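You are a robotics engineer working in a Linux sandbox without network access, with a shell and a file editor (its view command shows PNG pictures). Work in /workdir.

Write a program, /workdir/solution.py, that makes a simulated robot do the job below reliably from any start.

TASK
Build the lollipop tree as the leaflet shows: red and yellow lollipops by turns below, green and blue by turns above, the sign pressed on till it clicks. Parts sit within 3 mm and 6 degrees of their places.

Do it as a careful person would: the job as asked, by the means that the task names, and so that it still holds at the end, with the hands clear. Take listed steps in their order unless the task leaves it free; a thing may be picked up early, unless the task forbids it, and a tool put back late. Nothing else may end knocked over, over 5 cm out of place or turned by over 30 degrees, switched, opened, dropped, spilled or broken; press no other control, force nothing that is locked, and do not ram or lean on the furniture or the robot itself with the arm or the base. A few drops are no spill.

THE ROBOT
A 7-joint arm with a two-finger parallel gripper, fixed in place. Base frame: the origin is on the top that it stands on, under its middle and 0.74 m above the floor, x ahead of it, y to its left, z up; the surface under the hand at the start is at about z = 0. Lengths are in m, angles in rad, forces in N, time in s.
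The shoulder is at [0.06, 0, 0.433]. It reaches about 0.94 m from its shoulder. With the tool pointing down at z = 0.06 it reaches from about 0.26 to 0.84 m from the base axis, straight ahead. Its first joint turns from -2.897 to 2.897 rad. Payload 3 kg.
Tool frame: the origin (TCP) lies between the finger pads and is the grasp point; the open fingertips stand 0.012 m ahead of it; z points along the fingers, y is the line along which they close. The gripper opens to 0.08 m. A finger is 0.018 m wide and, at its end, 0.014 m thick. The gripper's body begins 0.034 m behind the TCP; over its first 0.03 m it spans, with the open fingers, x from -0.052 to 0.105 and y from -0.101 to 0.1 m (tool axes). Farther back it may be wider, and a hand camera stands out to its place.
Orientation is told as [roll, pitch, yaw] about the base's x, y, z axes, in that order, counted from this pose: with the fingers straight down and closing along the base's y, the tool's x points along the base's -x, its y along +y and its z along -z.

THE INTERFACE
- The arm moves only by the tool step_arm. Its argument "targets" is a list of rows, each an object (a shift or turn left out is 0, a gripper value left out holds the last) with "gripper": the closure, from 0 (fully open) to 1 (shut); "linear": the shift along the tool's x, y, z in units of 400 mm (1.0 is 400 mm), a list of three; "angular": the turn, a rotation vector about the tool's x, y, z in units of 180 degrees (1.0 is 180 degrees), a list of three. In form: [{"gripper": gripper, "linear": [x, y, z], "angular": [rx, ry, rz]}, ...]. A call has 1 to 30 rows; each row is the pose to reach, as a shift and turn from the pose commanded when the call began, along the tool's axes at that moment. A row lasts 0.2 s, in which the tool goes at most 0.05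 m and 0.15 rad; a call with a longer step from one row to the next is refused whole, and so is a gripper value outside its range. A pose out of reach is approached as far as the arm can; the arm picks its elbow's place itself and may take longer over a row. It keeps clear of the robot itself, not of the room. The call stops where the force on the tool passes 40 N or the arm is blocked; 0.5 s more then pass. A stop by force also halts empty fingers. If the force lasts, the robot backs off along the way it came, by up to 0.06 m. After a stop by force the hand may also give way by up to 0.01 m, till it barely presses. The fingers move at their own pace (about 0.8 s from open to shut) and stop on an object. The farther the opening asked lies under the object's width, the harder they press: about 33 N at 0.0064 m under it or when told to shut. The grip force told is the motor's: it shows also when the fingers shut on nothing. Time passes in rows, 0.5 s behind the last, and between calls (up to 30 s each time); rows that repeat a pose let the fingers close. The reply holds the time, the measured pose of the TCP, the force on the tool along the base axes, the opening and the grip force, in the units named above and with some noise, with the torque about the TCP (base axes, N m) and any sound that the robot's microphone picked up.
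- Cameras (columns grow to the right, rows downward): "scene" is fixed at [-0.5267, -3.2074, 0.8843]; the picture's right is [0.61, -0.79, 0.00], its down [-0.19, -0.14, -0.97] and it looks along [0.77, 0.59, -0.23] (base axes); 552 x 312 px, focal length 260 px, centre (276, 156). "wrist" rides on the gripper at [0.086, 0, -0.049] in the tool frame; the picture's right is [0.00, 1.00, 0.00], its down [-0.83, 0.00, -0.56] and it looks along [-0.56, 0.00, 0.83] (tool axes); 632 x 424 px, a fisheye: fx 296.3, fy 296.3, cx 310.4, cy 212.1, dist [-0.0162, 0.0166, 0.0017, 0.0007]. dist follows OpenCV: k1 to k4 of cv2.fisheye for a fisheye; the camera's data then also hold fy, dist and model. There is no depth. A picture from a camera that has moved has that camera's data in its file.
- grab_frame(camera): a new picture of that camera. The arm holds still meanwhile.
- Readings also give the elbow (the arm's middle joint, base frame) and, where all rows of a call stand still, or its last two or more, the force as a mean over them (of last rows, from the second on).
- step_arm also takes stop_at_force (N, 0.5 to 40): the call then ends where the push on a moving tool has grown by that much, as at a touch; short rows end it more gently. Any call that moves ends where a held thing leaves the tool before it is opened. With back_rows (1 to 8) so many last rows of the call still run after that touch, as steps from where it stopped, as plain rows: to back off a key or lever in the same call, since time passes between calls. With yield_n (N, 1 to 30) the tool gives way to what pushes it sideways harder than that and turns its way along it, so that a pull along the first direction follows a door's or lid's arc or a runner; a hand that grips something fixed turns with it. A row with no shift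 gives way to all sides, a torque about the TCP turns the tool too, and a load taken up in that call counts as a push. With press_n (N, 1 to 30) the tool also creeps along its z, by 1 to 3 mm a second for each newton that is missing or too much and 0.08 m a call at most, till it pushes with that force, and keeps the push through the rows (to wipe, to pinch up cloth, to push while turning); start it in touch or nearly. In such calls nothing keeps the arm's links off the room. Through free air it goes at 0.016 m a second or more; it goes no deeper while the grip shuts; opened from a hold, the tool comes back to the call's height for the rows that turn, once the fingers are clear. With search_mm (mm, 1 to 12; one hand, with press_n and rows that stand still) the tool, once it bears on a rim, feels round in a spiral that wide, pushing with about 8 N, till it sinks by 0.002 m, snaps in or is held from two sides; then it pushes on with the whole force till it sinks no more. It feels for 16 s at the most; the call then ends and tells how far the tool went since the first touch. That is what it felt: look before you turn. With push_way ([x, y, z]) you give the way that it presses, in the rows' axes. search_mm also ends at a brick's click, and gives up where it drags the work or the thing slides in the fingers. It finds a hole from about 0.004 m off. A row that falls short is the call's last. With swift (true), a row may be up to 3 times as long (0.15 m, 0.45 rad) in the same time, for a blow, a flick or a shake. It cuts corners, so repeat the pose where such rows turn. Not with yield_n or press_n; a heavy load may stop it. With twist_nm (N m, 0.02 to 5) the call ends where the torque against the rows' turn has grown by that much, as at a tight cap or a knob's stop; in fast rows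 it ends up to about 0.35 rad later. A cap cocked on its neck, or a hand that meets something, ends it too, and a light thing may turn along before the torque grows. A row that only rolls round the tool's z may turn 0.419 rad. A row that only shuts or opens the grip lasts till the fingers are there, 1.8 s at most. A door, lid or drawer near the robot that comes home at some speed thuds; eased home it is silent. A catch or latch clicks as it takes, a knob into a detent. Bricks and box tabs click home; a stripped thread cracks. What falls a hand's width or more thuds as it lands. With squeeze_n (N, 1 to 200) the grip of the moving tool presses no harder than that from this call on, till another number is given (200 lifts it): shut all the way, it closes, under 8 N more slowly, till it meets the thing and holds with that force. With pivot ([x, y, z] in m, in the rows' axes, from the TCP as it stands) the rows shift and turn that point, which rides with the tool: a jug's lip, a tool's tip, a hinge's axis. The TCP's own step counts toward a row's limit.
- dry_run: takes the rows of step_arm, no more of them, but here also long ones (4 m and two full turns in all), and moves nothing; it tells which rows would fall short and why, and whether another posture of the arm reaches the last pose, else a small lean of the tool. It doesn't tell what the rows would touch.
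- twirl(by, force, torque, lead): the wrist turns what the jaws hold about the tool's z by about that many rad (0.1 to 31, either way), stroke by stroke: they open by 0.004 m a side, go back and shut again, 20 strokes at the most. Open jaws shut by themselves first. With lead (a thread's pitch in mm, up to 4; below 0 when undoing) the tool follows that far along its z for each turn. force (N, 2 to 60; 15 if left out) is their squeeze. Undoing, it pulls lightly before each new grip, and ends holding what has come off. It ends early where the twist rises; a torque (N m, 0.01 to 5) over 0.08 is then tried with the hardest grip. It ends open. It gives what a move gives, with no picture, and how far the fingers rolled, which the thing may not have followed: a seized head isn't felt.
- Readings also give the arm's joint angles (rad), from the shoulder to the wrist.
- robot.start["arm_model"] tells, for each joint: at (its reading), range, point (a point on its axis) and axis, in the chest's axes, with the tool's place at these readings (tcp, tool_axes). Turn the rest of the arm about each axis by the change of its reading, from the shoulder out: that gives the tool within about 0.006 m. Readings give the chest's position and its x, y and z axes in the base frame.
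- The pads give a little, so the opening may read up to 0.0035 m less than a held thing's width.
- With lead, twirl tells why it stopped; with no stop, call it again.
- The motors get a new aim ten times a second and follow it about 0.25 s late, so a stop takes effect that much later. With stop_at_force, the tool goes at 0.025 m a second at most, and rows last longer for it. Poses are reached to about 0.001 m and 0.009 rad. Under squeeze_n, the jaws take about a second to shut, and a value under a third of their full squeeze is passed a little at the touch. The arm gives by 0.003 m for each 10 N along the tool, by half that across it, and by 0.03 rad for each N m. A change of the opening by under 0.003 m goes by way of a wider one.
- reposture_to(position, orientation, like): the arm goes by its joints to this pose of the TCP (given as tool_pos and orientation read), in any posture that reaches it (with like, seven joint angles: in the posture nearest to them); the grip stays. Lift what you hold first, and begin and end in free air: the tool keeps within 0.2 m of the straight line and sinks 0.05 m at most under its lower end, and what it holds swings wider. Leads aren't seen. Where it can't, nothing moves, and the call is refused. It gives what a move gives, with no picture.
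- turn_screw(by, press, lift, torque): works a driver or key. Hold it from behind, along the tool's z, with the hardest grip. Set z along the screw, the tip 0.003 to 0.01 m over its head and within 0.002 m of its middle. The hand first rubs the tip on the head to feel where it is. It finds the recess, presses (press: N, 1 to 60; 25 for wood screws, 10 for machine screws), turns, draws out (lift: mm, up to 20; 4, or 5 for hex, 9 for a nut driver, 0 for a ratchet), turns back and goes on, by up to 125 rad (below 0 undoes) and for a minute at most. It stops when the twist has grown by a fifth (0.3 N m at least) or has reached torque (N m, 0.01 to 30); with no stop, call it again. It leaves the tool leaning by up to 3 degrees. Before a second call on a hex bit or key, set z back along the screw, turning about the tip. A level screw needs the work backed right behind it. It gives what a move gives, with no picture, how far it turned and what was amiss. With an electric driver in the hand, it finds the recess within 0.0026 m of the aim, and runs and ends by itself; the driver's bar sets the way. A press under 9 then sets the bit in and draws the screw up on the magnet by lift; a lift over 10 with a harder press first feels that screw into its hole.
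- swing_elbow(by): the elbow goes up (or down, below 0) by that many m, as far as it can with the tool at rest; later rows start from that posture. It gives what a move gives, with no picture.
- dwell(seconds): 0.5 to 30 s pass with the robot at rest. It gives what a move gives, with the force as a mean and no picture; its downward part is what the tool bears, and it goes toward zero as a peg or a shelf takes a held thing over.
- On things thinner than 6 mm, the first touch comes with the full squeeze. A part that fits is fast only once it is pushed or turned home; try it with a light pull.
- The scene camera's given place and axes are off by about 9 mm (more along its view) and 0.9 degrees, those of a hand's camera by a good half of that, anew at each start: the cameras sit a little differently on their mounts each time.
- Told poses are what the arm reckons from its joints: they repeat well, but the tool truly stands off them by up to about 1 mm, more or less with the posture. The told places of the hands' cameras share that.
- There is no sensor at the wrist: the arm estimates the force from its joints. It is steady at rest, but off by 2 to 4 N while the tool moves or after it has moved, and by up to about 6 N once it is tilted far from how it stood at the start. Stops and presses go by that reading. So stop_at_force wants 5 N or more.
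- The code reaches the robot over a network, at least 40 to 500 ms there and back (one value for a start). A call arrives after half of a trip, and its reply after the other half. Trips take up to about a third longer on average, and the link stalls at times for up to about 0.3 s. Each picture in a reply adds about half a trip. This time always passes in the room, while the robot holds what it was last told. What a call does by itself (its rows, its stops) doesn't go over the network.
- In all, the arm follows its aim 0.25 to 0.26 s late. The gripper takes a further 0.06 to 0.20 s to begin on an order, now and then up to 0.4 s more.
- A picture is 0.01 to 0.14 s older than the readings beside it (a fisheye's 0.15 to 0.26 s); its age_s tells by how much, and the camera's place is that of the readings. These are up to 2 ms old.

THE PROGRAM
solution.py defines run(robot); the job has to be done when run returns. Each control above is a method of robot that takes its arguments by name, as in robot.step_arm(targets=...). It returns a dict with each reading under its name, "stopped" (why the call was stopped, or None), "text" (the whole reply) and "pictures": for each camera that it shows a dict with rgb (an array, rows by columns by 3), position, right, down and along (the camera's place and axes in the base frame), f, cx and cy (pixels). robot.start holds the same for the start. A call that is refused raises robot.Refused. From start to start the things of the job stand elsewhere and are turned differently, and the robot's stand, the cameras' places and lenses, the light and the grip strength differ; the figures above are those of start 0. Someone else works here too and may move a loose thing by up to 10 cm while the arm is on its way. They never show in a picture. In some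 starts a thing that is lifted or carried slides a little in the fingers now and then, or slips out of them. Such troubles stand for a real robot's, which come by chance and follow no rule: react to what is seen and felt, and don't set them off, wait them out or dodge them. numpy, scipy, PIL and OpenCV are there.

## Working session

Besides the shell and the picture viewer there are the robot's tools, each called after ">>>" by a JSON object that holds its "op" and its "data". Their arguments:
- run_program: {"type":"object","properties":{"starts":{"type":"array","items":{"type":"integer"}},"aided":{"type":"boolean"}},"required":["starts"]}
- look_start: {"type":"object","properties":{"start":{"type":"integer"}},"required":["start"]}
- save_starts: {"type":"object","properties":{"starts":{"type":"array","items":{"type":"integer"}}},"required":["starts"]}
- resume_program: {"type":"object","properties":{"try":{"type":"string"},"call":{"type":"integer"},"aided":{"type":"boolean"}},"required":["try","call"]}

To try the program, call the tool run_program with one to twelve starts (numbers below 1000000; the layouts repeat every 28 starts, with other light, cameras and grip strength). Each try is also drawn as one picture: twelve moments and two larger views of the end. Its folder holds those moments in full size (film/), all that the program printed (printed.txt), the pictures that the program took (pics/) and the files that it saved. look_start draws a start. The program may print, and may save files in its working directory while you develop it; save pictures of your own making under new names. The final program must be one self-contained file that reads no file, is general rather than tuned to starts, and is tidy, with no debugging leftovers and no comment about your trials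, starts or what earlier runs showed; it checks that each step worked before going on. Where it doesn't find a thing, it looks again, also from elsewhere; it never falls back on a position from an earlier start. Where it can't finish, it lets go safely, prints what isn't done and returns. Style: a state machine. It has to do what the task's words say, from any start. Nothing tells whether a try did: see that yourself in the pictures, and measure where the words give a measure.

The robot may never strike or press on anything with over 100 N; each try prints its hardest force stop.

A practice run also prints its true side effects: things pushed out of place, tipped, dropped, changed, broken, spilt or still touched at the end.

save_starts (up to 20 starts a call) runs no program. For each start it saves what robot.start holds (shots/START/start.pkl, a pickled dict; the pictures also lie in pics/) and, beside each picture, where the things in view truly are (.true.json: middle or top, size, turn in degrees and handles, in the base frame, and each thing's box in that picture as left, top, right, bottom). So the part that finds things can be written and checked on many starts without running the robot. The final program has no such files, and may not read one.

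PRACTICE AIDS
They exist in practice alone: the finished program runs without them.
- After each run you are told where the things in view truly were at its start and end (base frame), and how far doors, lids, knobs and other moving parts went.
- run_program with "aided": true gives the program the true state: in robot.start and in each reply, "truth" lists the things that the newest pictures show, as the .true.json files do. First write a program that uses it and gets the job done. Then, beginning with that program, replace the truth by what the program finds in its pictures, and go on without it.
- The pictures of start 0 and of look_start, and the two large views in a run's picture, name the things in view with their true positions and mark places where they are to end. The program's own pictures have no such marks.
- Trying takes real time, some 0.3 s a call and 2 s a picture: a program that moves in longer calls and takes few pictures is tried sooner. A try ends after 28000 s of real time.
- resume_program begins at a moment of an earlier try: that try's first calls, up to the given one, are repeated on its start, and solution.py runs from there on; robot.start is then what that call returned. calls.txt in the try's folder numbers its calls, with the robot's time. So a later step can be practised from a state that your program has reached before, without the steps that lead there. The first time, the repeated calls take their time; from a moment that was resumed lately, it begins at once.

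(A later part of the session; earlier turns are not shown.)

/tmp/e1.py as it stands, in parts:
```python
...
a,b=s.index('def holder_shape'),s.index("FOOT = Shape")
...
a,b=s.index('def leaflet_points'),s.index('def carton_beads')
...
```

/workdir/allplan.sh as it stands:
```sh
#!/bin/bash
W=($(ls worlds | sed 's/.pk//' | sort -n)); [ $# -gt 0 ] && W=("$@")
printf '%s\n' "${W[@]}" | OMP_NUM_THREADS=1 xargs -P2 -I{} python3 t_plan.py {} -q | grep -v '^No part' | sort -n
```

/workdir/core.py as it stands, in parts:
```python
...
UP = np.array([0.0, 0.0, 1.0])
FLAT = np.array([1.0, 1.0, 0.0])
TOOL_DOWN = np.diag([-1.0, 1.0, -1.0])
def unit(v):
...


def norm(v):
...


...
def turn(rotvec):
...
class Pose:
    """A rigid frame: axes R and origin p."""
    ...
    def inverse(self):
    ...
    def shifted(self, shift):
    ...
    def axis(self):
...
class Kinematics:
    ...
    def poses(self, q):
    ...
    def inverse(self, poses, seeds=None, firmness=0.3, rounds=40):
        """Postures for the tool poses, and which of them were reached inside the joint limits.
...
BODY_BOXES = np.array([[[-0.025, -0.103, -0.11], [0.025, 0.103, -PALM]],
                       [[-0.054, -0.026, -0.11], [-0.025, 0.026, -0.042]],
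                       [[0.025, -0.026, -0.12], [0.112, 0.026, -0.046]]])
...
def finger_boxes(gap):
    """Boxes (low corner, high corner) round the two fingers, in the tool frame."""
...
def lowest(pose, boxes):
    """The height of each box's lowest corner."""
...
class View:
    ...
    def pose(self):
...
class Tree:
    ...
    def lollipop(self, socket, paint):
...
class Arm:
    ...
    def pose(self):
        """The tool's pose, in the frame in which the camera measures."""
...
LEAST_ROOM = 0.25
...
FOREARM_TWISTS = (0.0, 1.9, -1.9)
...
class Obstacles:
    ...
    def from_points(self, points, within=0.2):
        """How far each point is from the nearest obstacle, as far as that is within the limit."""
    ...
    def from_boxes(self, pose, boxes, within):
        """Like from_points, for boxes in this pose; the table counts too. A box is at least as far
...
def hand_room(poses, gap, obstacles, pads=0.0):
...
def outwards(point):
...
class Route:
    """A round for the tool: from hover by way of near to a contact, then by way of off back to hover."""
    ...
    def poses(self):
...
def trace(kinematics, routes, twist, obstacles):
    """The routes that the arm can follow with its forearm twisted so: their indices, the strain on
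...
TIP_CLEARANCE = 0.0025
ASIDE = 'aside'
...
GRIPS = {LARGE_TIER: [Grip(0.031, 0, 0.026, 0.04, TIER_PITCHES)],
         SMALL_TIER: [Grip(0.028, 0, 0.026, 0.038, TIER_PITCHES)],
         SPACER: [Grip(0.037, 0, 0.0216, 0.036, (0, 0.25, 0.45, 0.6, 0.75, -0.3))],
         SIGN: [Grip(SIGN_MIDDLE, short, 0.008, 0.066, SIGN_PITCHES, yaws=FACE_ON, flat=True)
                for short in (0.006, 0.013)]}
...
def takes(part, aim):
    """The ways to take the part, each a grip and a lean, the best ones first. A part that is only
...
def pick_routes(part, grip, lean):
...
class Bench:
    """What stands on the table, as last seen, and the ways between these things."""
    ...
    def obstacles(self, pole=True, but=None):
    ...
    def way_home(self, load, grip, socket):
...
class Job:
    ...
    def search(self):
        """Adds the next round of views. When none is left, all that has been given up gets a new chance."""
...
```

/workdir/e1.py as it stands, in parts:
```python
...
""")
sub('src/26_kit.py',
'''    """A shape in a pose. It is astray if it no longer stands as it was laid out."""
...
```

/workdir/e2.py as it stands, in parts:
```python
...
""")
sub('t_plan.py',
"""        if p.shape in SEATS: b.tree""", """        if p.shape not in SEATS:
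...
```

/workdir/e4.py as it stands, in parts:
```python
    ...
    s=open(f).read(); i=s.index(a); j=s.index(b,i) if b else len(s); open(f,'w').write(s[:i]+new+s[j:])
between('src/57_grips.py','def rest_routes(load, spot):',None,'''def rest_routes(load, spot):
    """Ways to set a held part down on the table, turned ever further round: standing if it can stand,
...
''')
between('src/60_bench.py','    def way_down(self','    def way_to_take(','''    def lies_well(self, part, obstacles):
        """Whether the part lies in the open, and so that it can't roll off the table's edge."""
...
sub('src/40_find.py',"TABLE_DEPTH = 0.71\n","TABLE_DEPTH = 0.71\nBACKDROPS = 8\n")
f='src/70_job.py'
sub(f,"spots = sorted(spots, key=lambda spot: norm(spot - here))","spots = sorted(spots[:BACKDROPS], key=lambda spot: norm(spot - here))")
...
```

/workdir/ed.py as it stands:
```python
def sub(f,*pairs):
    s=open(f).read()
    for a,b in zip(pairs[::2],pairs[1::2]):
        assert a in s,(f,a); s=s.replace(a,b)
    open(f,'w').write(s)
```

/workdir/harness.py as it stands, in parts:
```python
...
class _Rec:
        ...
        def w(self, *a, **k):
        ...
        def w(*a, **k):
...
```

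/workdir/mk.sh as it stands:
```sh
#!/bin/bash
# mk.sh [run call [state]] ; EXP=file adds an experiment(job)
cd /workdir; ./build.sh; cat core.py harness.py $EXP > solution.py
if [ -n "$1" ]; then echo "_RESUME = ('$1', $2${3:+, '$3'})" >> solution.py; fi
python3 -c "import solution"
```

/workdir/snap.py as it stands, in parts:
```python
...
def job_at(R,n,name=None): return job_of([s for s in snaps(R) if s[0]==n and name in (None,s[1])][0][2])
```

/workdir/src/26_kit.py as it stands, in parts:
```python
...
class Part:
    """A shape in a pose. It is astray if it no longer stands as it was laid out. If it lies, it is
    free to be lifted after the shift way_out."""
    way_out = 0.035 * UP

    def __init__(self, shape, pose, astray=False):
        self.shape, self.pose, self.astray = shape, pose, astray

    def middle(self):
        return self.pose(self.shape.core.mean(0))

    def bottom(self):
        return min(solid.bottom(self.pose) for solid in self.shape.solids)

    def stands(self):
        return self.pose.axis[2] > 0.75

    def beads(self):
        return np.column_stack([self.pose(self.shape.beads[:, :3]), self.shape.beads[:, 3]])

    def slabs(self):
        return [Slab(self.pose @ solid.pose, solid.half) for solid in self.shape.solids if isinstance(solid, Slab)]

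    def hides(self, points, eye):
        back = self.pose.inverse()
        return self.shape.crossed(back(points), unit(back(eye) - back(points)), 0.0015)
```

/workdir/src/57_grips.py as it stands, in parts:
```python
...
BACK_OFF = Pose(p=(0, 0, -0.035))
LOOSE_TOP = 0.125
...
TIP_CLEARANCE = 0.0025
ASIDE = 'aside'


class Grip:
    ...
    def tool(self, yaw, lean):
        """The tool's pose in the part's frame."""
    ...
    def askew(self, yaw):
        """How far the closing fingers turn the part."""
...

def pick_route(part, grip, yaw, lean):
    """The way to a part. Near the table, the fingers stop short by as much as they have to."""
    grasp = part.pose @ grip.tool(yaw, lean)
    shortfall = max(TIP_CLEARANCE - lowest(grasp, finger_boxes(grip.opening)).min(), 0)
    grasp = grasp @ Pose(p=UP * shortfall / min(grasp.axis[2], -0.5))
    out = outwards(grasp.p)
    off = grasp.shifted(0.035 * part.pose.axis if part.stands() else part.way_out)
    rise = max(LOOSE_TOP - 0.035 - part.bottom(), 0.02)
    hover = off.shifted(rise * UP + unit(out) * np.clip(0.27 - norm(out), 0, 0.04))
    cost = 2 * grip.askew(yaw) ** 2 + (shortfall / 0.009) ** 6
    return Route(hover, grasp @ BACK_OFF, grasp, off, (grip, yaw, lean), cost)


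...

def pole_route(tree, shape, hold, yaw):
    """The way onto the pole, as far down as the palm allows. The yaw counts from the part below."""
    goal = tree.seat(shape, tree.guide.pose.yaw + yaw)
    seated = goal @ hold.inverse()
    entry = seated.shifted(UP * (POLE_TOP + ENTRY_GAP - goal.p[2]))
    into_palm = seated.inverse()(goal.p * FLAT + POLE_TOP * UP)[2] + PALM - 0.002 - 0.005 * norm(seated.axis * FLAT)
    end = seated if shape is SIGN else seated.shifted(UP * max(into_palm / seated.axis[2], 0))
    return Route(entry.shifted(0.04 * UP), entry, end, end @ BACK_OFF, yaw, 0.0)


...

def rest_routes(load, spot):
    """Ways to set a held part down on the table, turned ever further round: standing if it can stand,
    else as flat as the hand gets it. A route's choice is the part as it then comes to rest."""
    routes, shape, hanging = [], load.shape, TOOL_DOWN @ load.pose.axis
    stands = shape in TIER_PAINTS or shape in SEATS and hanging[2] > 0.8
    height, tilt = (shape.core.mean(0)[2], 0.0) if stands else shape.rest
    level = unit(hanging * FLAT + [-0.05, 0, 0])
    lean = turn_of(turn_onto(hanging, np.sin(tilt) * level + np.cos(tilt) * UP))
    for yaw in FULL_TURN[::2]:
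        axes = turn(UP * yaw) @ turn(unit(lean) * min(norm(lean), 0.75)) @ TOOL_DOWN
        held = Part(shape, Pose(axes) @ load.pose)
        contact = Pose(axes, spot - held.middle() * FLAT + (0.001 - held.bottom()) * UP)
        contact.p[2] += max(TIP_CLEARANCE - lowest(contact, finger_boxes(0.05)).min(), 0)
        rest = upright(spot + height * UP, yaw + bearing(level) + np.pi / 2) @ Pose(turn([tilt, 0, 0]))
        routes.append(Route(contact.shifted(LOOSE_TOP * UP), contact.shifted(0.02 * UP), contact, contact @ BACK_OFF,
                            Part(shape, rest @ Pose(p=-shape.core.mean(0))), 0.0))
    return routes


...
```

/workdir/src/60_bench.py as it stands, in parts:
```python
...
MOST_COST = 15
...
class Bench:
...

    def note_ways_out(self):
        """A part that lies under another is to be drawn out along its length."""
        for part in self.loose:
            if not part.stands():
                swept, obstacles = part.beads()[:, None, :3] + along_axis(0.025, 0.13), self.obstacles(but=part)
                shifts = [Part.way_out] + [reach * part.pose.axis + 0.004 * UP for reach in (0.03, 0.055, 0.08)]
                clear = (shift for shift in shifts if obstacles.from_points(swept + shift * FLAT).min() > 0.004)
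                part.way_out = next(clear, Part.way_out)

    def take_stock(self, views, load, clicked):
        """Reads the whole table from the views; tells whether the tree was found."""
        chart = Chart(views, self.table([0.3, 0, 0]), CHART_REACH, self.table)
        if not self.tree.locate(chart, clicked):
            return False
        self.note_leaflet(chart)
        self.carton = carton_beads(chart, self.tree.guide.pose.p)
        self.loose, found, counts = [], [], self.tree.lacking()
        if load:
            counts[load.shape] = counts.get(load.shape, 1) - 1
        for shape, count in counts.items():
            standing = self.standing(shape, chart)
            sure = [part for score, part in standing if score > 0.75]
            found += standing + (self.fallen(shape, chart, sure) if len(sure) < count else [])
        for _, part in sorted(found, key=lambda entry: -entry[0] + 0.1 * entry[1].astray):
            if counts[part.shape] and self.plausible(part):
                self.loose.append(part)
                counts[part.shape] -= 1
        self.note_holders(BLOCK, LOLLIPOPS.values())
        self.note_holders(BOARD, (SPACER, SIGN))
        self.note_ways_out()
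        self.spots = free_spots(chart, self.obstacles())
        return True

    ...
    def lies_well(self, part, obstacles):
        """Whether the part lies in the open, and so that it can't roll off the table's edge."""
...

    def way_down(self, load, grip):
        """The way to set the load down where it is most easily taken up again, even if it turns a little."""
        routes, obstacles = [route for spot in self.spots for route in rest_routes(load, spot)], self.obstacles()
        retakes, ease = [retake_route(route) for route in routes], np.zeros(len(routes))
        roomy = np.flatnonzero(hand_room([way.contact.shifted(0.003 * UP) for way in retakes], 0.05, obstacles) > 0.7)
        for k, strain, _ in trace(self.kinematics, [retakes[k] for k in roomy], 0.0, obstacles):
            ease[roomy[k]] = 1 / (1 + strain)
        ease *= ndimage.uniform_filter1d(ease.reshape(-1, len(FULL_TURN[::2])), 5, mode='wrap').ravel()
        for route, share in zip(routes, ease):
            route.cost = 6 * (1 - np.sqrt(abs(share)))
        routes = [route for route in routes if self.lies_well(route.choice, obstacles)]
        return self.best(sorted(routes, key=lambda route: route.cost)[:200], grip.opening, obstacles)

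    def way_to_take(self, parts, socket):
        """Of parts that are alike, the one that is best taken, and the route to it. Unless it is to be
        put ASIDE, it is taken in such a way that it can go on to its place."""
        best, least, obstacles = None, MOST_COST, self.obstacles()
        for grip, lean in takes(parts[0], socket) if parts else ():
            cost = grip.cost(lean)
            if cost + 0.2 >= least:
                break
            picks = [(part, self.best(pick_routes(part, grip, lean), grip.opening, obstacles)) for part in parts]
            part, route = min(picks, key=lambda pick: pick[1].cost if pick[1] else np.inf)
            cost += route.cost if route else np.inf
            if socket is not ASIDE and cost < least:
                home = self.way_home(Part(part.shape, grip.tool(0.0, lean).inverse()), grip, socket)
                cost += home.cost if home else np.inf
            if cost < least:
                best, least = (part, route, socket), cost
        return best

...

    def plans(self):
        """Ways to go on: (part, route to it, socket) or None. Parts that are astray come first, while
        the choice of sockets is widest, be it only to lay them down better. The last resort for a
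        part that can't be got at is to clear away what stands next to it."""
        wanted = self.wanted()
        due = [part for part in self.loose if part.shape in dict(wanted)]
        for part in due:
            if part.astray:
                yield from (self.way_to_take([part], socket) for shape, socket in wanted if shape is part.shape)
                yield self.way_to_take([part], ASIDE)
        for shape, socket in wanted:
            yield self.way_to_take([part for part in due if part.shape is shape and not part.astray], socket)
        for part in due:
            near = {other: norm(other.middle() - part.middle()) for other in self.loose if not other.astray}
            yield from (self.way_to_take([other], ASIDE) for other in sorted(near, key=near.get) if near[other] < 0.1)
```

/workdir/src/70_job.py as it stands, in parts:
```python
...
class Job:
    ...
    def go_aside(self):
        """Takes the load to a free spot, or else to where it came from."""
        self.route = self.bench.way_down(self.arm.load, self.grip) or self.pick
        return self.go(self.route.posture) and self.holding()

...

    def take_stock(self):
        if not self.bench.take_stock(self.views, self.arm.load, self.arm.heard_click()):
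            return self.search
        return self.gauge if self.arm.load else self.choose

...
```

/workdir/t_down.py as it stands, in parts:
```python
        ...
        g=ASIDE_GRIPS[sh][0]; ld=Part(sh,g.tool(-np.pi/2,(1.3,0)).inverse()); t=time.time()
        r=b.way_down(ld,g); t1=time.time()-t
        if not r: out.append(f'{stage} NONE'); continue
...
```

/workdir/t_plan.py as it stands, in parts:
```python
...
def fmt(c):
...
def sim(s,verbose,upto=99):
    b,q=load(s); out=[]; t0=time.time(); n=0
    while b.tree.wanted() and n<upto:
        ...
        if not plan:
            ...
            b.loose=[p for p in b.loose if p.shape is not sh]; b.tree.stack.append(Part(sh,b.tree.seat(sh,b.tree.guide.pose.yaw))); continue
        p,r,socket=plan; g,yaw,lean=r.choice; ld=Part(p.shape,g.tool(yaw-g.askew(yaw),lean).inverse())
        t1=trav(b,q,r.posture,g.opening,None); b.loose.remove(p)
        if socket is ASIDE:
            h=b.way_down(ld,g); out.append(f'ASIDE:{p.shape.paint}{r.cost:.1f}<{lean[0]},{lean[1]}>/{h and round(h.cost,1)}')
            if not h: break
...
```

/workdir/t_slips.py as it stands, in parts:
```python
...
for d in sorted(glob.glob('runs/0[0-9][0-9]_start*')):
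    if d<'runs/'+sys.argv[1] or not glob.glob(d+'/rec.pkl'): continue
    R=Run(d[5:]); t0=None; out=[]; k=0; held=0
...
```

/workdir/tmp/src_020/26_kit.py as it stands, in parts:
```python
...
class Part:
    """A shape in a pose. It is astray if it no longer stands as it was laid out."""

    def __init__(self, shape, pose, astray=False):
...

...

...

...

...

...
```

```bash
cd /workdir; grep -h "DROP" runs/026_*/log.txt | wc -l; for s in 3 5 9 14 20 27; do echo == $s; grep "DROP\|  loose" runs/026_start$s/log.txt | python3 -c "
import sys,re
seen=set(); d=None
for l in sys.stdin:
    if 'DROP' in l: d=l.strip()[5:]; continue
    a=[(n,p) for n,p in re.findall(r\"\('(\w+ ?\w*)!', \[(.*?)\]\",l)]
    new=[(n[:3],[round(float(x)) for x in p.split(',')]) for n,p in a]
    new=[x for x in new if not any(x[0]==y[0] and max(abs(u-v) for u,v in zip(x[1],y[1]))<8 for y in seen)]
    seen|={(n,tuple(p)) for n,p in new}
    if d: print(d,'->',new,re.search(r'foot \[.*?\]',l).group(0)); d=None
"; done
```

```text
30
== 3
small tier [472.5, -5.7, 163.0] 1 -> [] foot [547.8, -157.8, 0.0]
small tier [471.6, -7.5, 189.3] 0 -> [] foot [547.7, -157.9, 0.0]
yellow lollipop [603.8, -399.7, 281.4] 4 -> [('yel', [485, -394, 16])] foot [547.6, -157.3, 0.0]
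red lollipop [604.1, -468.8, 220.6] 1 -> [('red', [618, -444, 105])] foot [547.2, -157.7, 0.0]
yellow lollipop [404.8, -239.5, 249.4] 0 -> [] foot [547.4, -157.6, 0.0]
== 5
small tier [386.7, 29.0, 110.1] 0 -> [] foot [555.6, -124.0, -0.0]
yellow lollipop [623.1, -322.4, 278.9] 1 -> [('yel', [546, -221, 15])] foot [555.6, -124.7, -0.0]
== 9
spacer [820.4, 31.5, 131.7] 0 -> [] foot [475.4, 133.5, 0.0]
spacer [477.2, 133.5, 270.3] 0 -> [] foot [475.3, 133.5, 0.0]
yellow lollipop [737.0, 277.0, 182.7] 0 -> [] foot [474.6, 133.0, 0.0]
yellow lollipop [730.9, 147.6, 193.0] 4 -> [('yel', [694, 153, 16])] foot [474.5, 133.0, 0.0]
red lollipop [721.3, 132.5, 190.2] 0 -> [('red', [752, 52, 17]), ('yel', [569, 334, 15])] foot [475.4, 133.0, 0.0]
red lollipop [402.9, 216.3, 221.4] 0 -> [] foot [474.6, 133.1, 0.0]
red lollipop [405.8, 217.1, 189.8] 0 -> [('red', [359, 294, 16])] foot [474.6, 133.1, 0.0]
red lollipop [413.3, 304.2, 231.7] 4 -> [('red', [408, 194, 16]), ('red', [274, 322, 18])] foot [474.6, 133.1, 0.0]
yellow lollipop [296.3, 182.5, 108.5] 0 -> [] foot [474.7, 133.2, 0.0]
== 14
small tier [479.0, 9.4, 176.2] 0 -> [] foot [546.1, -182.5, 0.0]
yellow lollipop [549.0, -491.5, 244.5] 0 -> [('yel', [471, -422, 17])] foot [545.7, -182.4, 0.0]
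yellow lollipop [326.3, -55.8, 180.9] 0 -> [('yel', [306, -44, 110])] foot [545.8, -182.2, 0.0]
red lollipop [358.2, -14.8, 165.7] 0 -> [] foot [545.6, -182.5, 0.0]
red lollipop [358.6, -14.1, 148.4] 0 -> [] foot [545.9, -182.4, 0.0]
red lollipop [367.2, -19.0, 199.7] 3 -> [('red', [320, -28, 47])] foot [545.7, -182.4, 0.0]
red lollipop [601.4, 26.2, 215.7] 4 -> [('red', [420, -180, 15])] foot [545.8, -182.4, 0.0]
== 20
yellow lollipop [686.4, -361.1, 545.9] 2 -> [] foot [481.1, -157.3, 0.0]
red lollipop [653.2, -461.6, 117.0] 0 -> [] foot [482.0, -157.5, 0.0]
red lollipop [662.4, -368.0, 195.0] 1 -> [('red', [488, -354, 17])] foot [482.5, -157.5, 0.0]
yellow lollipop [371.9, -81.6, 199.4] 0 -> [] foot [481.7, -157.0, 0.0]
red lollipop [450.3, -19.6, 331.7] 2 -> [('red', [365, -30, 47])] foot [481.5, -157.1, 0.0]
red lollipop [324.8, -12.8, 193.5] 0 -> [('red', [368, -49, 47])] foot [481.4, -157.1, 0.0]
== 27
spacer [807.2, 45.8, 195.7] 4 -> [('spa', [660, -11, 11])] foot [506.1, 67.9, 0.0]
```

```bash
cd /workdir; cat snap.py | head -30; cat > t_tight.py <<'E'
from snap import *
import time
def dense(p,O,label):
    out=[]
    Rs=[turn(UP*a)@turn([0,t,0])@turn(UP*(b-a))@TOOL_DOWN for t in (0,.2,.4,.6,.8,1.0) for a in (np.arange(0,6.28,.2/max(t,.01)) if t else [0]) for b in np.arange(24)*np.pi/12]
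    best={}
    for name,h,short,gap in (('head',0,.002,.043),('cap',0,.0195,.04),('st35',-.035,0,.015),('st55',-.055,0,.015),('st78',-.078,0,.015),('top',0,.028,0.0)):
        c=p.pose(h*UP); P=[]
        for R in Rs:
            if name.startswith('st') and abs(R[:,1]@p.pose.axis)>.7: continue
            g=Pose(R,c)@Pose(p=-short*UP); g=g@Pose(p=-UP*max(TIP_CLEARANCE-lowest(g,finger_boxes(gap)).min(),0)/-R[2,2]); P.append(g)
        bx=np.concatenate([finger_boxes(gap),BODY_BOXES]); m=np.array([O.from_boxes(g,bx,.03) for g in P]); m=np.minimum(m[:,:6].min(1)+.003,m[:,6:].min(1))
        k=m.argmax(); out.append(f'{name} {m[k]*1000:.0f}mm n{(m>.002).sum()} tilt{np.arccos(-P[k].axis[2]):.1f}')
    print(label,*out,sep=' | ',flush=True)
if __name__=='__main__':
  for n in (861,1179):
    j=job_at('027s9',n,'choose'); b=j.bench
    for p in b.loose:
        if p.astray and min(norm(p.pose.p[:2]-x) for x in ([.495,.261],[.365,.242]))<.01:
            dense(p,b.obstacles(but=p),f'{n} {p.pose.p[:2].round(3)} ax{p.pose.axis[:2].round(1)} planted {len(b.tree.filled)}')
            if n>1000:
                F,L=b.tree.filled,b.loose; b.loose=[p]; dense(p,b.obstacles(but=p),'   no loose'); b.tree.filled={}; dense(p,b.obstacles(but=p),'   bare tree'); b.tree.filled,b.loose=F,L
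  print([(h.shape.name,h.pose.p.round(3)) for h in b.holders],b.leaflet[0].pose.p.round(3),round(b.leaflet[0].pose.yaw,2))
E
OMP_NUM_THREADS=1 python3 t_tight.py
```

```text
from rec import *
import io,core
SHX=dict(SH,block=BLOCK,leaflet=LEAFLET); SHX["peg board"]=BOARD
def snaps(R):
    out=[]
    with open(R.dir+'/states.pkl','rb') as f:
        while True:
            try: out.append(pickle.load(f))
            except Exception: return out
def grip_of(k):
    if len(k)==2: return (sum([*GRIPS.values(),*LYING_GRIPS.values(),*ASIDE_GRIPS.values()],[])*3)[k[1]]
    return getattr(core,k[1])[SHX[k[2]]][k[3]]
def job_of(b):
    job=Job.__new__(Job); u=pickle.Unpickler(io.BytesIO(b))
    u.persistent_load=lambda k:{'shape':lambda:SHX[k[1]],'robot':lambda:None,'grip':lambda:grip_of(k),'none':lambda:None,'rgb':lambda:np.frombuffer(k[1],np.uint8).reshape(k[2]).astype(np.float32),'class':lambda:getattr(core,k[1]),'job':lambda:job}[k[0]]()
    job.__dict__.update(u.load()); b=job.bench
    if not hasattr(b,'walls'): b.leaflet=[]; b.walls=[Slab(b.table @ Pose(p=(TABLE_DEPTH + 2, 0, 0)), (2, 2, 2))] if b.table else []
    return job
def job_at(R,n,name=None): return job_of([s for s in snaps(R) if s[0]==n and name in (None,s[1])][0][2])Traceback (most recent call last):
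  File "/workdir/t_tight.py", line 17, in <module>
    j=job_at('027s9',n,'choose'); b=j.bench
  File "/workdir/snap.py", line 19, in job_at
    def job_at(R,n,name=None): return job_of([s for s in snaps(R) if s[0]==n and name in (None,s[1])][0][2])
                                                         ~~~~~^^^
  File "/workdir/snap.py", line 6, in snaps
    with open(R.dir+'/states.pkl','rb') as f:
              ^^^^^
AttributeError: 'str' object has no attribute 'dir'
```

```bash
cd /workdir; sed -i "s/    with open(R.dir+'\/states.pkl','rb') as f:/    with open((R.dir if hasattr(R,'dir') else 'runs\/'+R.replace('s','_start'))+'\/states.pkl','rb') as f:/" snap.py; sed -i "s/if d<'runs\/'+sys.argv\[1\] or/if not d.startswith('runs\/'+sys.argv[1]) or/" t_slips.py; OMP_NUM_THREADS=1 python3 t_tight.py
```

```text
861 [0.49 0.26] ax[-0.6  0.8] planted 3 | head 6mm n10 tilt0.4 | cap 8mm n10 tilt0.4 | st35 6mm n6 tilt0.6 | st55 6mm n7 tilt0.6 | st78 6mm n9 tilt0.6 | top 14mm n23 tilt0.6
861 [0.36 0.24] ax[-0.8  0.6] planted 3 | head 3mm n1 tilt0.6 | cap 4mm n7 tilt0.6 | st35 0mm n0 tilt0.4 | st55 2mm n0 tilt0.4 | st78 2mm n1 tilt0.4 | top 14mm n17 tilt0.6
1179 [0.5  0.26] ax[-0.6  0.8] planted 6 | head 6mm n17 tilt0.4 | cap 9mm n13 tilt0.4 | st35 6mm n9 tilt0.6 | st55 6mm n10 tilt0.6 | st78 6mm n7 tilt0.8 | top 15mm n27 tilt0.6
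   no loose | head 6mm n17 tilt0.4 | cap 9mm n13 tilt0.4 | st35 6mm n9 tilt0.6 | st55 6mm n10 tilt0.6 | st78 6mm n7 tilt0.8 | top 15mm n27 tilt0.6
   bare tree | head 7mm n104 tilt0.2 | cap 19mm n121 tilt0.2 | st35 6mm n33 tilt0.2 | st55 6mm n25 tilt0.4 | st78 6mm n24 tilt0.6 | top 27mm n199 tilt0.2
1179 [0.36 0.24] ax[-0.8  0.6] planted 6 | head 2mm n0 tilt0.8 | cap 3mm n4 tilt0.8 | st35 0mm n0 tilt0.4 | st55 -2mm n0 tilt0.6 | st78 -1mm n0 tilt0.6 | top 12mm n9 tilt0.6
   no loose | head 4mm n7 tilt0.4 | cap 9mm n17 tilt0.6 | st35 5mm n2 tilt0.4 | st55 2mm n0 tilt0.6 | st78 2mm n0 tilt0.6 | top 14mm n56 tilt0.6
   bare tree | head 5mm n45 tilt0.2 | cap 13mm n105 tilt0.2 | st35 6mm n46 tilt0.2 | st55 6mm n24 tilt0.4 | st78 4mm n6 tilt0.6 | top 16mm n254 tilt0.6
[('peg board', array([0.85, 0.02, 0.  ])), ('block', array([0.77, 0.23, 0.  ])), ('block', array([0.27, 0.23, 0.  ]))] [0.47 0.34 0.  ] 0.03
```

```bash
cd /workdir; cat > t_tight2.py <<'E'
from snap import *
for n in (861,1179):
    j=job_at('027s9',n,'choose'); b=j.bench; O=b.obstacles()
    for p in b.loose:
        if p.astray and min(norm(p.pose.p[:2]-x) for x in ([.495,.261],[.365,.242]))<.01:
            Rs=[r for g,l in takes(p,ASIDE) for r in pick_routes(p,g,l)]
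            m=hand_room([r.contact for r in Rs],.04,O) if 0 else np.array([hand_room([r.contact],r.choice[0].opening,O)[0] for r in Rs])
            m2=np.array([hand_room([r.contact],r.choice[0].opening,b.obstacles(but=p))[0] for r in Rs[:0]])
            ok=[r for r,x in zip(Rs,m) if x>.1]; print(n,p.pose.p[:2],p.way_out,len(Rs),'contact',(m>.1).sum(),(m>.25).sum())
            for r in ok[:8]:
                g=r.choice[0]; print('   ',g.height,g.short,np.round(r.choice[2],2),'tilt',np.arccos(-r.contact.axis[2]).round(2),'room',hand_room([r.contact],g.opening,O).round(2),'path',hand_room(r.poses(),g.opening,O).min().round(2),'axis',hand_room([r.contact@Pose(p=-d*UP) for d in np.arange(0,.13,.015)],g.opening,O).min().round(2),[len(list(trace(b.kinematics,[r],t,O))) for t in FOREARM_TWISTS])
E
OMP_NUM_THREADS=1 python3 t_tight2.py; sed -n 114,141p src/25_shapes.py | grep -A3 "def beads";  sed -n 96,108p src/25_shapes.py
```

```text
861 [0.5  0.26] [0.   0.   0.04] 2244 contact 15 1
    0 0.002 [1.3  0.35] tilt 0.28 room [0.28] path -0.1 axis 0.28 [1, 1, 1]
    0 0.002 [0.5 1. ] tilt 0.33 room [0.1] path -0.32 axis 0.1 [0, 0, 0]
    0 0.016 [0.7 0.9] tilt 0.35 room [0.14] path -0.45 axis 0.14 [1, 0, 1]
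    0 0.0195 [-1.3  -1.57] tilt 0.48 room [0.2] path -0.12 axis 0.2 [1, 0, 1]
    0 0.0195 [ 1.3  -1.57] tilt 0.46 room [0.2] path -0.19 axis 0.2 [1, 0, 1]
    0 0.0195 [-1.55 -1.57] tilt 0.41 room [0.2] path -0.41 axis 0.2 [1, 0, 1]
    0 0.0195 [0.7 0.9] tilt 0.35 room [0.14] path -0.45 axis 0.14 [1, 0, 1]
    0 0.0195 [-1.   -1.57] tilt 0.43 room [0.2] path -0.31 axis 0.2 [1, 0, 1]
861 [0.36 0.24] [0.   0.   0.04] 2243 contact 5 0
    0 0.0195 [1.3 0.9] tilt 0.55 room [0.17] path 0.0 axis 0.17 [1, 1, 1]
    0 0.0195 [1.  0.9] tilt 0.81 room [0.12] path -0.23 axis -1.24 [0, 0, 0]
    0 0.0195 [1.  1.2] tilt 0.53 room [0.22] path -0.45 axis 0.22 [1, 1, 1]
    0 0.0195 [-0.7  1.2] tilt 0.56 room [0.12] path -0.2 axis 0.12 [1, 1, 1]
    0 0.0195 [0.7 1.2] tilt 0.65 room [0.12] path -0.24 axis 0.12 [1, 1, 1]
1179 [0.5  0.26] [0.   0.   0.04] 2244 contact 12 0
    0 0.002 [1.3  0.35] tilt 0.28 room [0.23] path -0.18 axis 0.23 [1, 1, 1]
    0 0.002 [1.   0.35] tilt 0.52 room [0.23] path -0.01 axis 0.23 [1, 1, 1]
    0 0.0195 [1.  1.2] tilt 0.88 room [0.16] path -0.05 axis -0.56 [0, 0, 0]
    0 0.0195 [-1.3  -1.57] tilt 0.48 room [0.2] path -0.2 axis 0.2 [1, 0, 1]
    0 0.0195 [ 1.3  -1.57] tilt 0.46 room [0.2] path -0.27 axis 0.2 [1, 0, 1]
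    0 0.0195 [-1.55 -1.57] tilt 0.41 room [0.15] path -0.48 axis 0.15 [1, 0, 1]
    0 0.0195 [-1.   -1.57] tilt 0.43 room [0.2] path -0.39 axis 0.2 [1, 0, 1]
    0 0.0195 [ 1.   -1.57] tilt 0.51 room [0.11] path -0.07 axis 0.11 [1, 0, 1]
1179 [0.36 0.24] [-0.04  0.03  0.01] 2243 contact 2 0
    0 0.0195 [1.  1.2] tilt 0.53 room [0.24] path -0.63 axis 0.24 [1, 1, 1]
    0 0.0195 [0.7 1.2] tilt 0.65 room [0.15] path -0.48 axis 0.15 [0, 0, 0]
    def beads(self):
        return np.array([[*self.centre, self.radius]])


    def bottom(self, pose):
        rise = pose.R[2] @ self.axis
        return pose(self.start)[2] + min(rise * self.length, 0) - self.radius * np.sqrt(max(1 - rise ** 2, 0))

    def beads(self):
        """Spheres (x, y, z, radius) that stand for the drum in clearance checks."""
        if self.length > 1.5 * self.radius:
            size = min(self.radius, self.length / 2)
            heights = np.linspace(size / 2, self.length - size / 2, int(self.length / size / 1.2) + 1)
            centres, size = self.start + heights[:, None] * self.axis, self.radius
        else:
            size = max(self.length / 2, 0.003)
            radii = np.arange(self.radius - size, 0, -0.016)
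```

```bash
cd /workdir; cat >> ed.py <<'E'
def between(f,a,b,new):
    s=open(f).read(); i=s.index(a); j=s.index(b,i) if b else len(s); open(f,'w').write(s[:i]+new+s[j:])
E
cat > e5.py <<'E'
from ed import *
sub('src/26_kit.py',
'''    """A shape in a pose. It is astray if it no longer stands as it was laid out. If it lies, it is
    free to be lifted after the shift way_out."""
    way_out = 0.035 * UP
''','''    """A shape in a pose. It is astray if it no longer stands as it was laid out."""
''')
f='src/57_grips.py'
between(f,'def pick_route(part','def pole_route','''def pick_route(part, grip, yaw, lean, draw=0.0, slant=0.0):
    """The way to a part. Near the table, the fingers stop short by as much as they have to. A part that
    lies may first be drawn along its length, and may be lifted at a slant, along the fingers."""
    grasp = part.pose @ grip.tool(yaw, lean)
    shortfall = max(TIP_CLEARANCE - lowest(grasp, finger_boxes(grip.opening)).min(), 0)
    grasp = grasp @ Pose(p=UP * shortfall / min(grasp.axis[2], -0.5))
    up, out = UP + slant * grasp.axis * FLAT / min(grasp.axis[2], -0.5), outwards(grasp.p)
    first = 0.035 * part.pose.axis if part.stands() else draw * part.pose.axis + 0.004 * UP if draw else 0.035 * up
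    off = grasp.shifted(first)
    rise = max(LOOSE_TOP - first[2] - part.bottom(), 0.02)
    hover = off.shifted(rise * up + unit(out) * np.clip(0.27 - norm(out), 0, 0.04))
    cost = 2 * grip.askew(yaw) ** 2 + (shortfall / 0.009) ** 6 + 8 * draw + 0.1 * slant
    cost += np.inf if grasp.axis[2] > -0.5 or shortfall > 0.0108 else 0
    return Route(hover, grasp @ BACK_OFF, grasp, off, (grip, yaw, lean, draw, slant), cost)


def pick_routes(part, grip, lean):
    steep = (yaw for yaw in grip.yaws if (part.pose @ grip.tool(yaw, lean)).axis[2] < -0.5)
    return [route for yaw in steep if (route := pick_route(part, grip, yaw, lean)).cost < 3]


def snags(part, route, obstacles):
    """Whether the part would catch on something as it is taken away by this route."""
    shifts = np.vstack([np.linspace(a.p, b.p, 10) for a, b in ((route.contact, route.off), (route.off, route.hover))])
    swept = part.beads()[:, None, :3] + shifts - route.contact.p
    return np.min(obstacles.from_points(swept) - part.beads()[:, 3:]) < -0.002


def wriggled(part, route, obstacles):
    """The route with its yaw and lean varied a little, to where the hand has most room."""
    def merit(other):
        return hand_room([other.contact], grip.opening, obstacles)[0] - 0.05 * other.cost

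    for step in (0.1, 0.1, 0.05, 0.03):
        grip, yaw, lean = route.choice[:3]
        angles = [yaw, *lean] + step * np.array(list(itertools.product((0, 1, -1), repeat=3)))
        route = max((pick_route(part, grip, yaw, (pitch, roll)) for yaw, pitch, roll in angles), key=merit)
    return route


''')
sub(f,"def rest_routes(load, spot):","def rest_routes(load, spot, most_lean):",
"min(norm(lean), 0.75)","min(norm(lean), most_lean)",
"ASIDE = 'aside'\n","ASIDE = 'aside'\nEXITS = list(itertools.product((0.0, 0.04, 0.08), (0.0, 1.0)))\n")
f='src/60_bench.py'
between(f,'    def note_ways_out','    def take_stock','')
sub(f,"        self.note_ways_out()\n","",
"""    def way_down(self, load, grip):
""","""    def way_down(self, load, grip, most_lean):
""",
"""        routes, obstacles = [route for spot in self.spots for route in rest_routes(load, spot)], self.obstacles()
""","""        routes = [route for spot in self.spots for route in rest_routes(load, spot, most_lean)]
        obstacles = self.obstacles()
""",
"""    def way_to_take(self""","""    def way_to(self, part, routes, obstacles):
        \"\"\"The best of these routes to a part. For one that lies, all ways out are weighed as well.\"\"\"
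        if not routes:
            return None
        gap = routes[0].choice[0].opening
        if not part.stands():
            roomy = hand_room([route.contact for route in routes], gap, obstacles) > LEAST_ROOM
            routes = [pick_route(part, *route.choice[:3], *way_out) for route in itertools.compress(routes, roomy)
                      for way_out in EXITS]
            others = self.obstacles(but=part)
            for route in routes:
                route.cost += 3 * snags(part, route, others)
        return self.best(routes, gap, obstacles)

    def way_to_take(self""",
"(part, self.best(pick_routes(part, grip, lean), grip.opening, obstacles))","(part, self.way_to(part, pick_routes(part, grip, lean), obstacles))")
between(f,'    def plans(self):',None,'''    def tight_way(self, part):
        """A plan to get a part out of a tight place, and aside."""
        obstacles = self.obstacles()
        routes = [route for take in takes(part, ASIDE) for route in pick_routes(part, *take)]
        routes.sort(key=lambda route: -hand_room([route.contact], route.choice[0].opening, obstacles)[0])
        routes = [self.way_to(part, [wriggled(part, route, obstacles)], obstacles) for route in routes[:40]]
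        route = min(filter(None, routes), key=lambda route: route.cost + route.choice[0].short / 0.01, default=None)
        return (part, route, ASIDE) if route and route.cost < MOST_COST else None

    def clearances(self, part):
        """Yields plans to put aside what stands next to the part. A lollipop on the tree counts as loose then."""
        planted = {self.tree.lollipop(*entry): entry[0] for entry in self.tree.filled.items()}
        gaps = {other: norm((other.middle() - part.middle()) * FLAT) for other in [*self.loose, *planted]
                if other is not part and other.stands()}
        for other in sorted(gaps, key=gaps.get)[:4]:
            plan = self.way_to_take([other], ASIDE) if gaps[other] < 0.13 else None
            if plan and other in planted:
                del self.tree.filled[planted[other]]
                self.loose.append(other)
            yield plan

    def plans(self):
        """Yields ways to go on: (part, route to it, socket) or None. Parts that are astray come first, while
        the choice of sockets and the room are widest, be it only to lay them down better."""
        wanted = self.wanted()
        awkward = [part for part in self.loose if part.astray and not self.lies_well(part, self.obstacles(but=part))]
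        due = [part for part in self.loose if part.shape in dict(wanted) and part not in awkward]
        for part in awkward + [part for part in due if part.astray]:
            yield from (self.way_to_take([part], socket) for shape, socket in wanted if shape is part.shape)
            yield self.way_to_take([part], ASIDE)
            yield self.tight_way(part)
            yield from self.clearances(part)
        for shape, socket in wanted:
            yield self.way_to_take([part for part in due if part.shape is shape and not part.astray], socket)
        for part in due:
            yield from self.clearances(part)
''')
sub('src/70_job.py',"""        self.route = self.bench.way_down(self.arm.load, self.grip) or self.pick
""","""        ways = (self.bench.way_down(self.arm.load, self.grip, most_lean) for most_lean in (0.75, 0.35, 0.0))
        self.route = next(filter(None, ways), self.pick)
""")
sub('t_plan.py','g,yaw,lean=r.choice;','g,yaw,lean=r.choice[:3];','h=b.way_down(ld,g);','h=b.way_down(ld,g,.75) or b.way_down(ld,g,.35);')
sub('t_down.py','b.way_down(ld,g)','b.way_down(ld,g,.75)')
E
python3 e5.py; ./build.sh; cat > t_tight3.py <<'E'
from snap import *
import time
from t_plan import fmt
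for n in (861,1179):
    j=job_at('027s9',n,'choose'); b=j.bench
    for p in b.loose:
        if p.astray and min(norm(p.pose.p[:2]-x) for x in ([.495,.261],[.365,.242]))<.01:
            for nm,f in (('aside',lambda:b.way_to_take([p],ASIDE)),('tight',lambda:b.tight_way(p))):
                t=time.time(); r=f(); print(n,p.pose.p[:2],nm,r and (r[1].choice[0].height,r[1].choice[0].short,fmt(r[1].choice),round(r[1].cost,2),hand_room(r[1].poses(),r[1].choice[0].opening,b.obstacles()).min().round(2)),round(time.time()-t))
t=time.time(); r=next(filter(None,b.plans())); print(r[0].pose.p,r[2],fmt(r[1].choice),time.time()-t)
for p in b.loose:
    if p.astray:
        r=next(filter(None,b.clearances(p))); g,yaw,lean=r[1].choice[:3]; ld=Part(r[0].shape,g.tool(yaw,lean).inverse())
        print('clear',r[0].shape.name,r[0].pose.p,fmt(r[1].choice),[(w:=b.way_down(ld,g,m)) and round(w.cost,1) for m in (.75,.35)])
E
OMP_NUM_THREADS=1 python3 t_tight3.py
```

```text
861 [0.5  0.26] aside (0, 0.002, '( 4.89 (1.3 0.35) 0.0 1.0)', np.float64(1.2), np.float64(0.28)) 1
861 [0.5  0.26] tight (0, 0.002, '( 4.94 (1.38 0.4) 0.0 1.0)', np.float64(0.97), np.float64(0.42)) 7
861 [0.36 0.24] aside None 1
861 [0.36 0.24] tight (0, 0.0195, '( 4.43 (0.62 1.28) 0.0 1.0)', np.float64(0.91), np.float64(0.37)) 7
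1179 [0.5  0.26] aside None 1
1179 [0.5  0.26] tight (0, 0.002, '( 4.89 (1.15 0.2) 0.0 1.0)', np.float64(0.87), np.float64(0.42)) 6
1179 [0.36 0.24] aside None 1
1179 [0.36 0.24] tight (0, 0.0195, '( 4.43 (0.62 1.25) 0.0 1.0)', np.float64(0.87), np.float64(0.38)) 6
[0.5  0.26 0.02] (<core.Shape object at 0x7f880c184550>, 7) ( 4.89 (1.0 0.3) 0.0 1.0) 2.9064245223999023
clear yellow lollipop [0.48 0.22 0.13] ( 5.24 (-0.7 0.0) 0.0 0.0) [None, np.float64(0.0)]
clear green lollipop [0.33 0.22 0.09] ( 1.75 (-0.7 0.0) 0.0 0.0) [None, np.float64(0.0)]
```

```bash
cd /workdir; python3 - <<'E'
from ed import *
sub('src/60_bench.py',"if part.astray and not self.lies_well(part, self.obstacles(but=part))]","if not (part.stands() or self.lies_well(part, self.obstacles(but=part)))]")
E
./mk.sh; time ./allplan.sh 3 6 18 27
```

```text
3 115s 0.0/0.0 0.0/0.0<0.25,0.0> 0.1/0.0 0.3/0.0<0.25,0.0> 0.5/[0.3]0.1<-0.2,0> 0.3/[0.4]0.1<-0.2,0> 0.3/[0.7]0.2 0.3/0.1 1.3/0.1<0.6,0> 1.1/0.2<0.6,0> 1.3/0.3<0.6,0> ASIDE:blue0.1<-1.0,0>/2.4 ASIDE:green0.1<-1.0,0>/4.1 2.1/2.5<0.8,-0.15>!!0 0.8/0.5<0.6,0> 0.9/[0.7]0.7<0.6,0> 0.3/0.0 0.3/0.0
6 131s 0.8/0.0<0.3,0.0> 0.0/0.0<-0.3,0.0> 0.0/0.0 0.4/0.0<0.45,0.0> 0.3/[0.4]0.1<-0.2,0> 0.3/[0.2]0.2<-0.2,0> 0.8/[0.7]0.0<-0.2,0> 0.5/0.0<-0.2,0> 1.9/0.2<-0.3,0> 0.6/0.0<0.2,0> 0.3/0.0<0.5,0> ASIDE:blue0.5<-1.0,0>/7.8 1.2/[0.8]0.0<0.4,-0.15>!!0.8 1.8/0.2<0.6,0>T 0.6/0.2 0.3/0.0<0.4,0> 0.4/0.2<0.4,0>
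18 153s 0.0/[0.7]0.0 0.0/0.0<0.25,0.0> 0.0/0.0 0.4/0.0<-0.3,0.0> 0.3/[-0.0]0.4 0.3/[0.8]0.1<-0.2,0> 0.3/0.0<-0.2,0> 0.3/0.0<-0.2,0> 0.8/0.1<-0.2,0> 0.4/0.0<0.4,0> 2.3/0.0<0.2,0>T 0.7/0.1<-0.3,0> 0.3/[0.3]0.2 0.3/0.1 0.5/[0.8]0.0<0.5,0> 0.4/0.3<0.6,0>
27 187s 0.6/0.0<-0.35,0.0> 0.0/0.0<0.25,0.0> 0.0/0.0 0.7/0.0<0.75,0.0> 0.3/0.5 0.3/[0.8]0.5<-0.3,0> 0.3/0.1<-0.2,0> 0.3/0.1 1.6/0.1<0.2,0>T 1.2/0.0<0.2,0> 1.6/0.0<-0.2,0>T 1.7/0.0<0.2,-0.15> 0.3/[0.6]0.7<0.2,0> 0.3/0.2 0.4/[0.8]0.5<-0.2,0> 0.6/0.0<0.4,0>
real	5m18.834s
user	9m41.754s
sys	0m1.822s
```

```bash
cd /workdir; cat > t_ord.py <<'E'
from t_plan import *
Bench.wanted=lambda s:s.tree.wanted()
sim(int(sys.argv[1]),False)
E
export OMP_NUM_THREADS=1; time (python3 t_ord.py 3 & python3 t_ord.py 6; wait)
```

```text
3 113s 0.0/0.0 0.0/0.0<0.25,0.0> 0.1/0.0 0.3/0.0<0.25,0.0> 0.5/[0.3]0.1<-0.2,0> 0.3/[0.4]0.1<-0.2,0> 0.3/[0.7]0.2 0.3/0.1 1.3/0.1<0.6,0> 0.4/0.4<0.8,0> 1.3/0.2<0.6,0>!!0.7 ASIDE:blue0.1<-1.0,0>/2.4 ASIDE:green0.1<-1.0,0>/4.1 2.1/2.5<0.8,-0.15>!!0 0.8/0.5<0.6,0> 0.9/[0.7]0.7<0.6,0> 0.3/0.0 0.3/0.0
6 127s 0.8/0.0<0.3,0.0> 0.0/0.0<-0.3,0.0> 0.0/0.0 0.4/0.0<0.45,0.0> 0.3/[0.4]0.1<-0.2,0> 0.3/[0.2]0.2<-0.2,0> 0.8/[0.7]0.0<-0.2,0> 0.5/0.0<-0.2,0> 0.6/0.0<-0.2,0> 1.9/0.2<-0.3,0>!!0.8 0.5/0.0<0.4,0>!!0.7 ASIDE:blue0.5<-1.0,0>/7.8 1.2/[0.8]0.0<0.4,-0.15>!!0.8 1.8/0.2<0.6,0>T 0.6/0.2 0.4/0.2<0.4,0> 0.3/0.0<0.4,0>
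real	2m7.140s
user	3m56.899s
sys	0m1.536s
```

```bash
cd /workdir; cat > t_ord2.py <<'E'
from t_plan import *
s=int(sys.argv[1]); b,q=sim(s,False,11); (sh,k),=b.tree.wanted(); p,=[x for x in b.loose if x.shape is sh]; O=b.obstacles(); g=GRIPS[sh][0]
print(s,p.pose.p,[(x.shape.paint,x.pose.p[:2].round(3)) for x in b.loose],b.leaflet[0].pose.p)
for roll in (-.6,-.45,-.3,-.15,0,.15,.3,.45,.6):
    row=''
    for pitch in (-.6,-.5,-.38,-.2,0,.2,.4,.6,.8,1.0):
        Rs=pick_routes(p,g,(pitch,roll)); m=hand_room([r.contact for r in Rs],g.opening,O).max() if Rs else -1; r=b.best(Rs,g.opening,O)
        h=r and b.way_home(Part(sh,g.tool(0.0,(pitch,roll)).inverse()),g,k)
        row+=f' {m:4.1f}'+(f':{r.cost:.1f}'+('H' if h else '-') if r else '     ')
    print(f'{roll:5.2f}',row)
E
export OMP_NUM_THREADS=1; time (python3 t_ord2.py 3 >tmp/a.txt & python3 t_ord2.py 6 >tmp/b.txt; wait); cat tmp/a.txt tmp/b.txt
```

```text
3 [ 0.19 -0.02  0.09] [('blue', array([ 0.63, -0.42])), ('red', array([ 0.19, -0.02])), ('blue', array([ 0.2 , -0.07])), ('green', array([ 0.24, -0.  ])), ('green', array([ 0.56, -0.44]))] [ 0.34 -0.36 -0.  ]
-0.60  -0.9      -0.8      -0.9      -0.9      -0.9      -0.6      -0.5      -0.5      -0.7      -1.0     
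-0.45  -0.8      -0.9      -1.2      -0.9      -0.9      -0.6      -0.7      -0.4      -0.8      -1.0     
-0.30  -0.9      -1.3      -1.1      -1.4      -0.9      -0.5      -0.4      -0.6      -0.7      -1.1     
-0.15  -1.3      -1.4      -1.7      -1.5      -0.8      -0.4      -0.2      -0.4      -0.8      -0.9     
 0.00  -0.9      -1.0      -1.0      -1.2      -0.8      -0.5      -0.1      -0.2      -0.6      -0.8     
 0.15  -0.6      -0.7      -0.9      -1.2      -0.8      -0.3      -0.0      -0.4      -0.7      -0.8     
 0.30  -0.6      -0.7      -0.9      -1.2      -0.6      -0.4      -0.0      -0.4      -0.8      -0.8     
 0.45  -0.5      -0.5      -0.7      -1.0      -0.4      -0.3      -0.2      -0.3      -0.6      -1.0     
 0.60  -0.6      -0.5      -0.5      -0.9      -0.4      -0.2      -0.2      -0.4      -0.6      -1.0     
6 [0.53 0.7  0.09] [('blue', array([0.06, 0.31])), ('blue', array([0.5 , 0.67])), ('red', array([0.53, 0.7 ])), ('green', array([0.57, 0.67])), ('green', array([0.04, 0.37]))] [ 0.25  0.65 -0.  ]
-0.60   0.3       0.4       0.4       0.5       0.5       0.5       0.4       0.3       0.5      -1.0     
-0.45   0.6       0.6       0.6       0.6       0.6       0.6       0.6       0.6       0.6      -1.0     
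-0.30   0.6       0.6       0.6       0.6       0.6       0.6       0.6       0.6       0.6       0.6     
-0.15   0.3       0.5       0.6       0.6       0.6       0.6       0.6       0.6       0.4       0.2     
 0.00   0.4       0.6       0.6       0.6       0.6       0.6       0.6       0.4       0.1       0.0     
 0.15   0.6       0.6       0.6       0.6       0.6       0.6       0.6       0.3       0.1       0.2     
 0.30   0.6       0.6       0.6       0.6       0.6       0.6       0.6       0.6       0.5       0.6     
 0.45   0.6       0.6       0.6       0.6       0.6       0.6       0.6       0.6       0.6      -1.0     
 0.60   0.3       0.4       0.4       0.5       0.5       0.5       0.4       0.3       0.5      -1.0     
real	1m25.798s
user	2m47.954s
sys	0m0.247s
```

```bash
cd /workdir; ./mk.sh; tail -2 solution.py; cp core.py core_028.py; rm -rf src_bak_028; cp -r src src_bak_028
```

```text
    _pk.dump(_FITS, open('fits.pkl', 'wb'))
    print('calls', rec.n, 'clock', rec.clock, 'real', round(_tm.time() - t))
```

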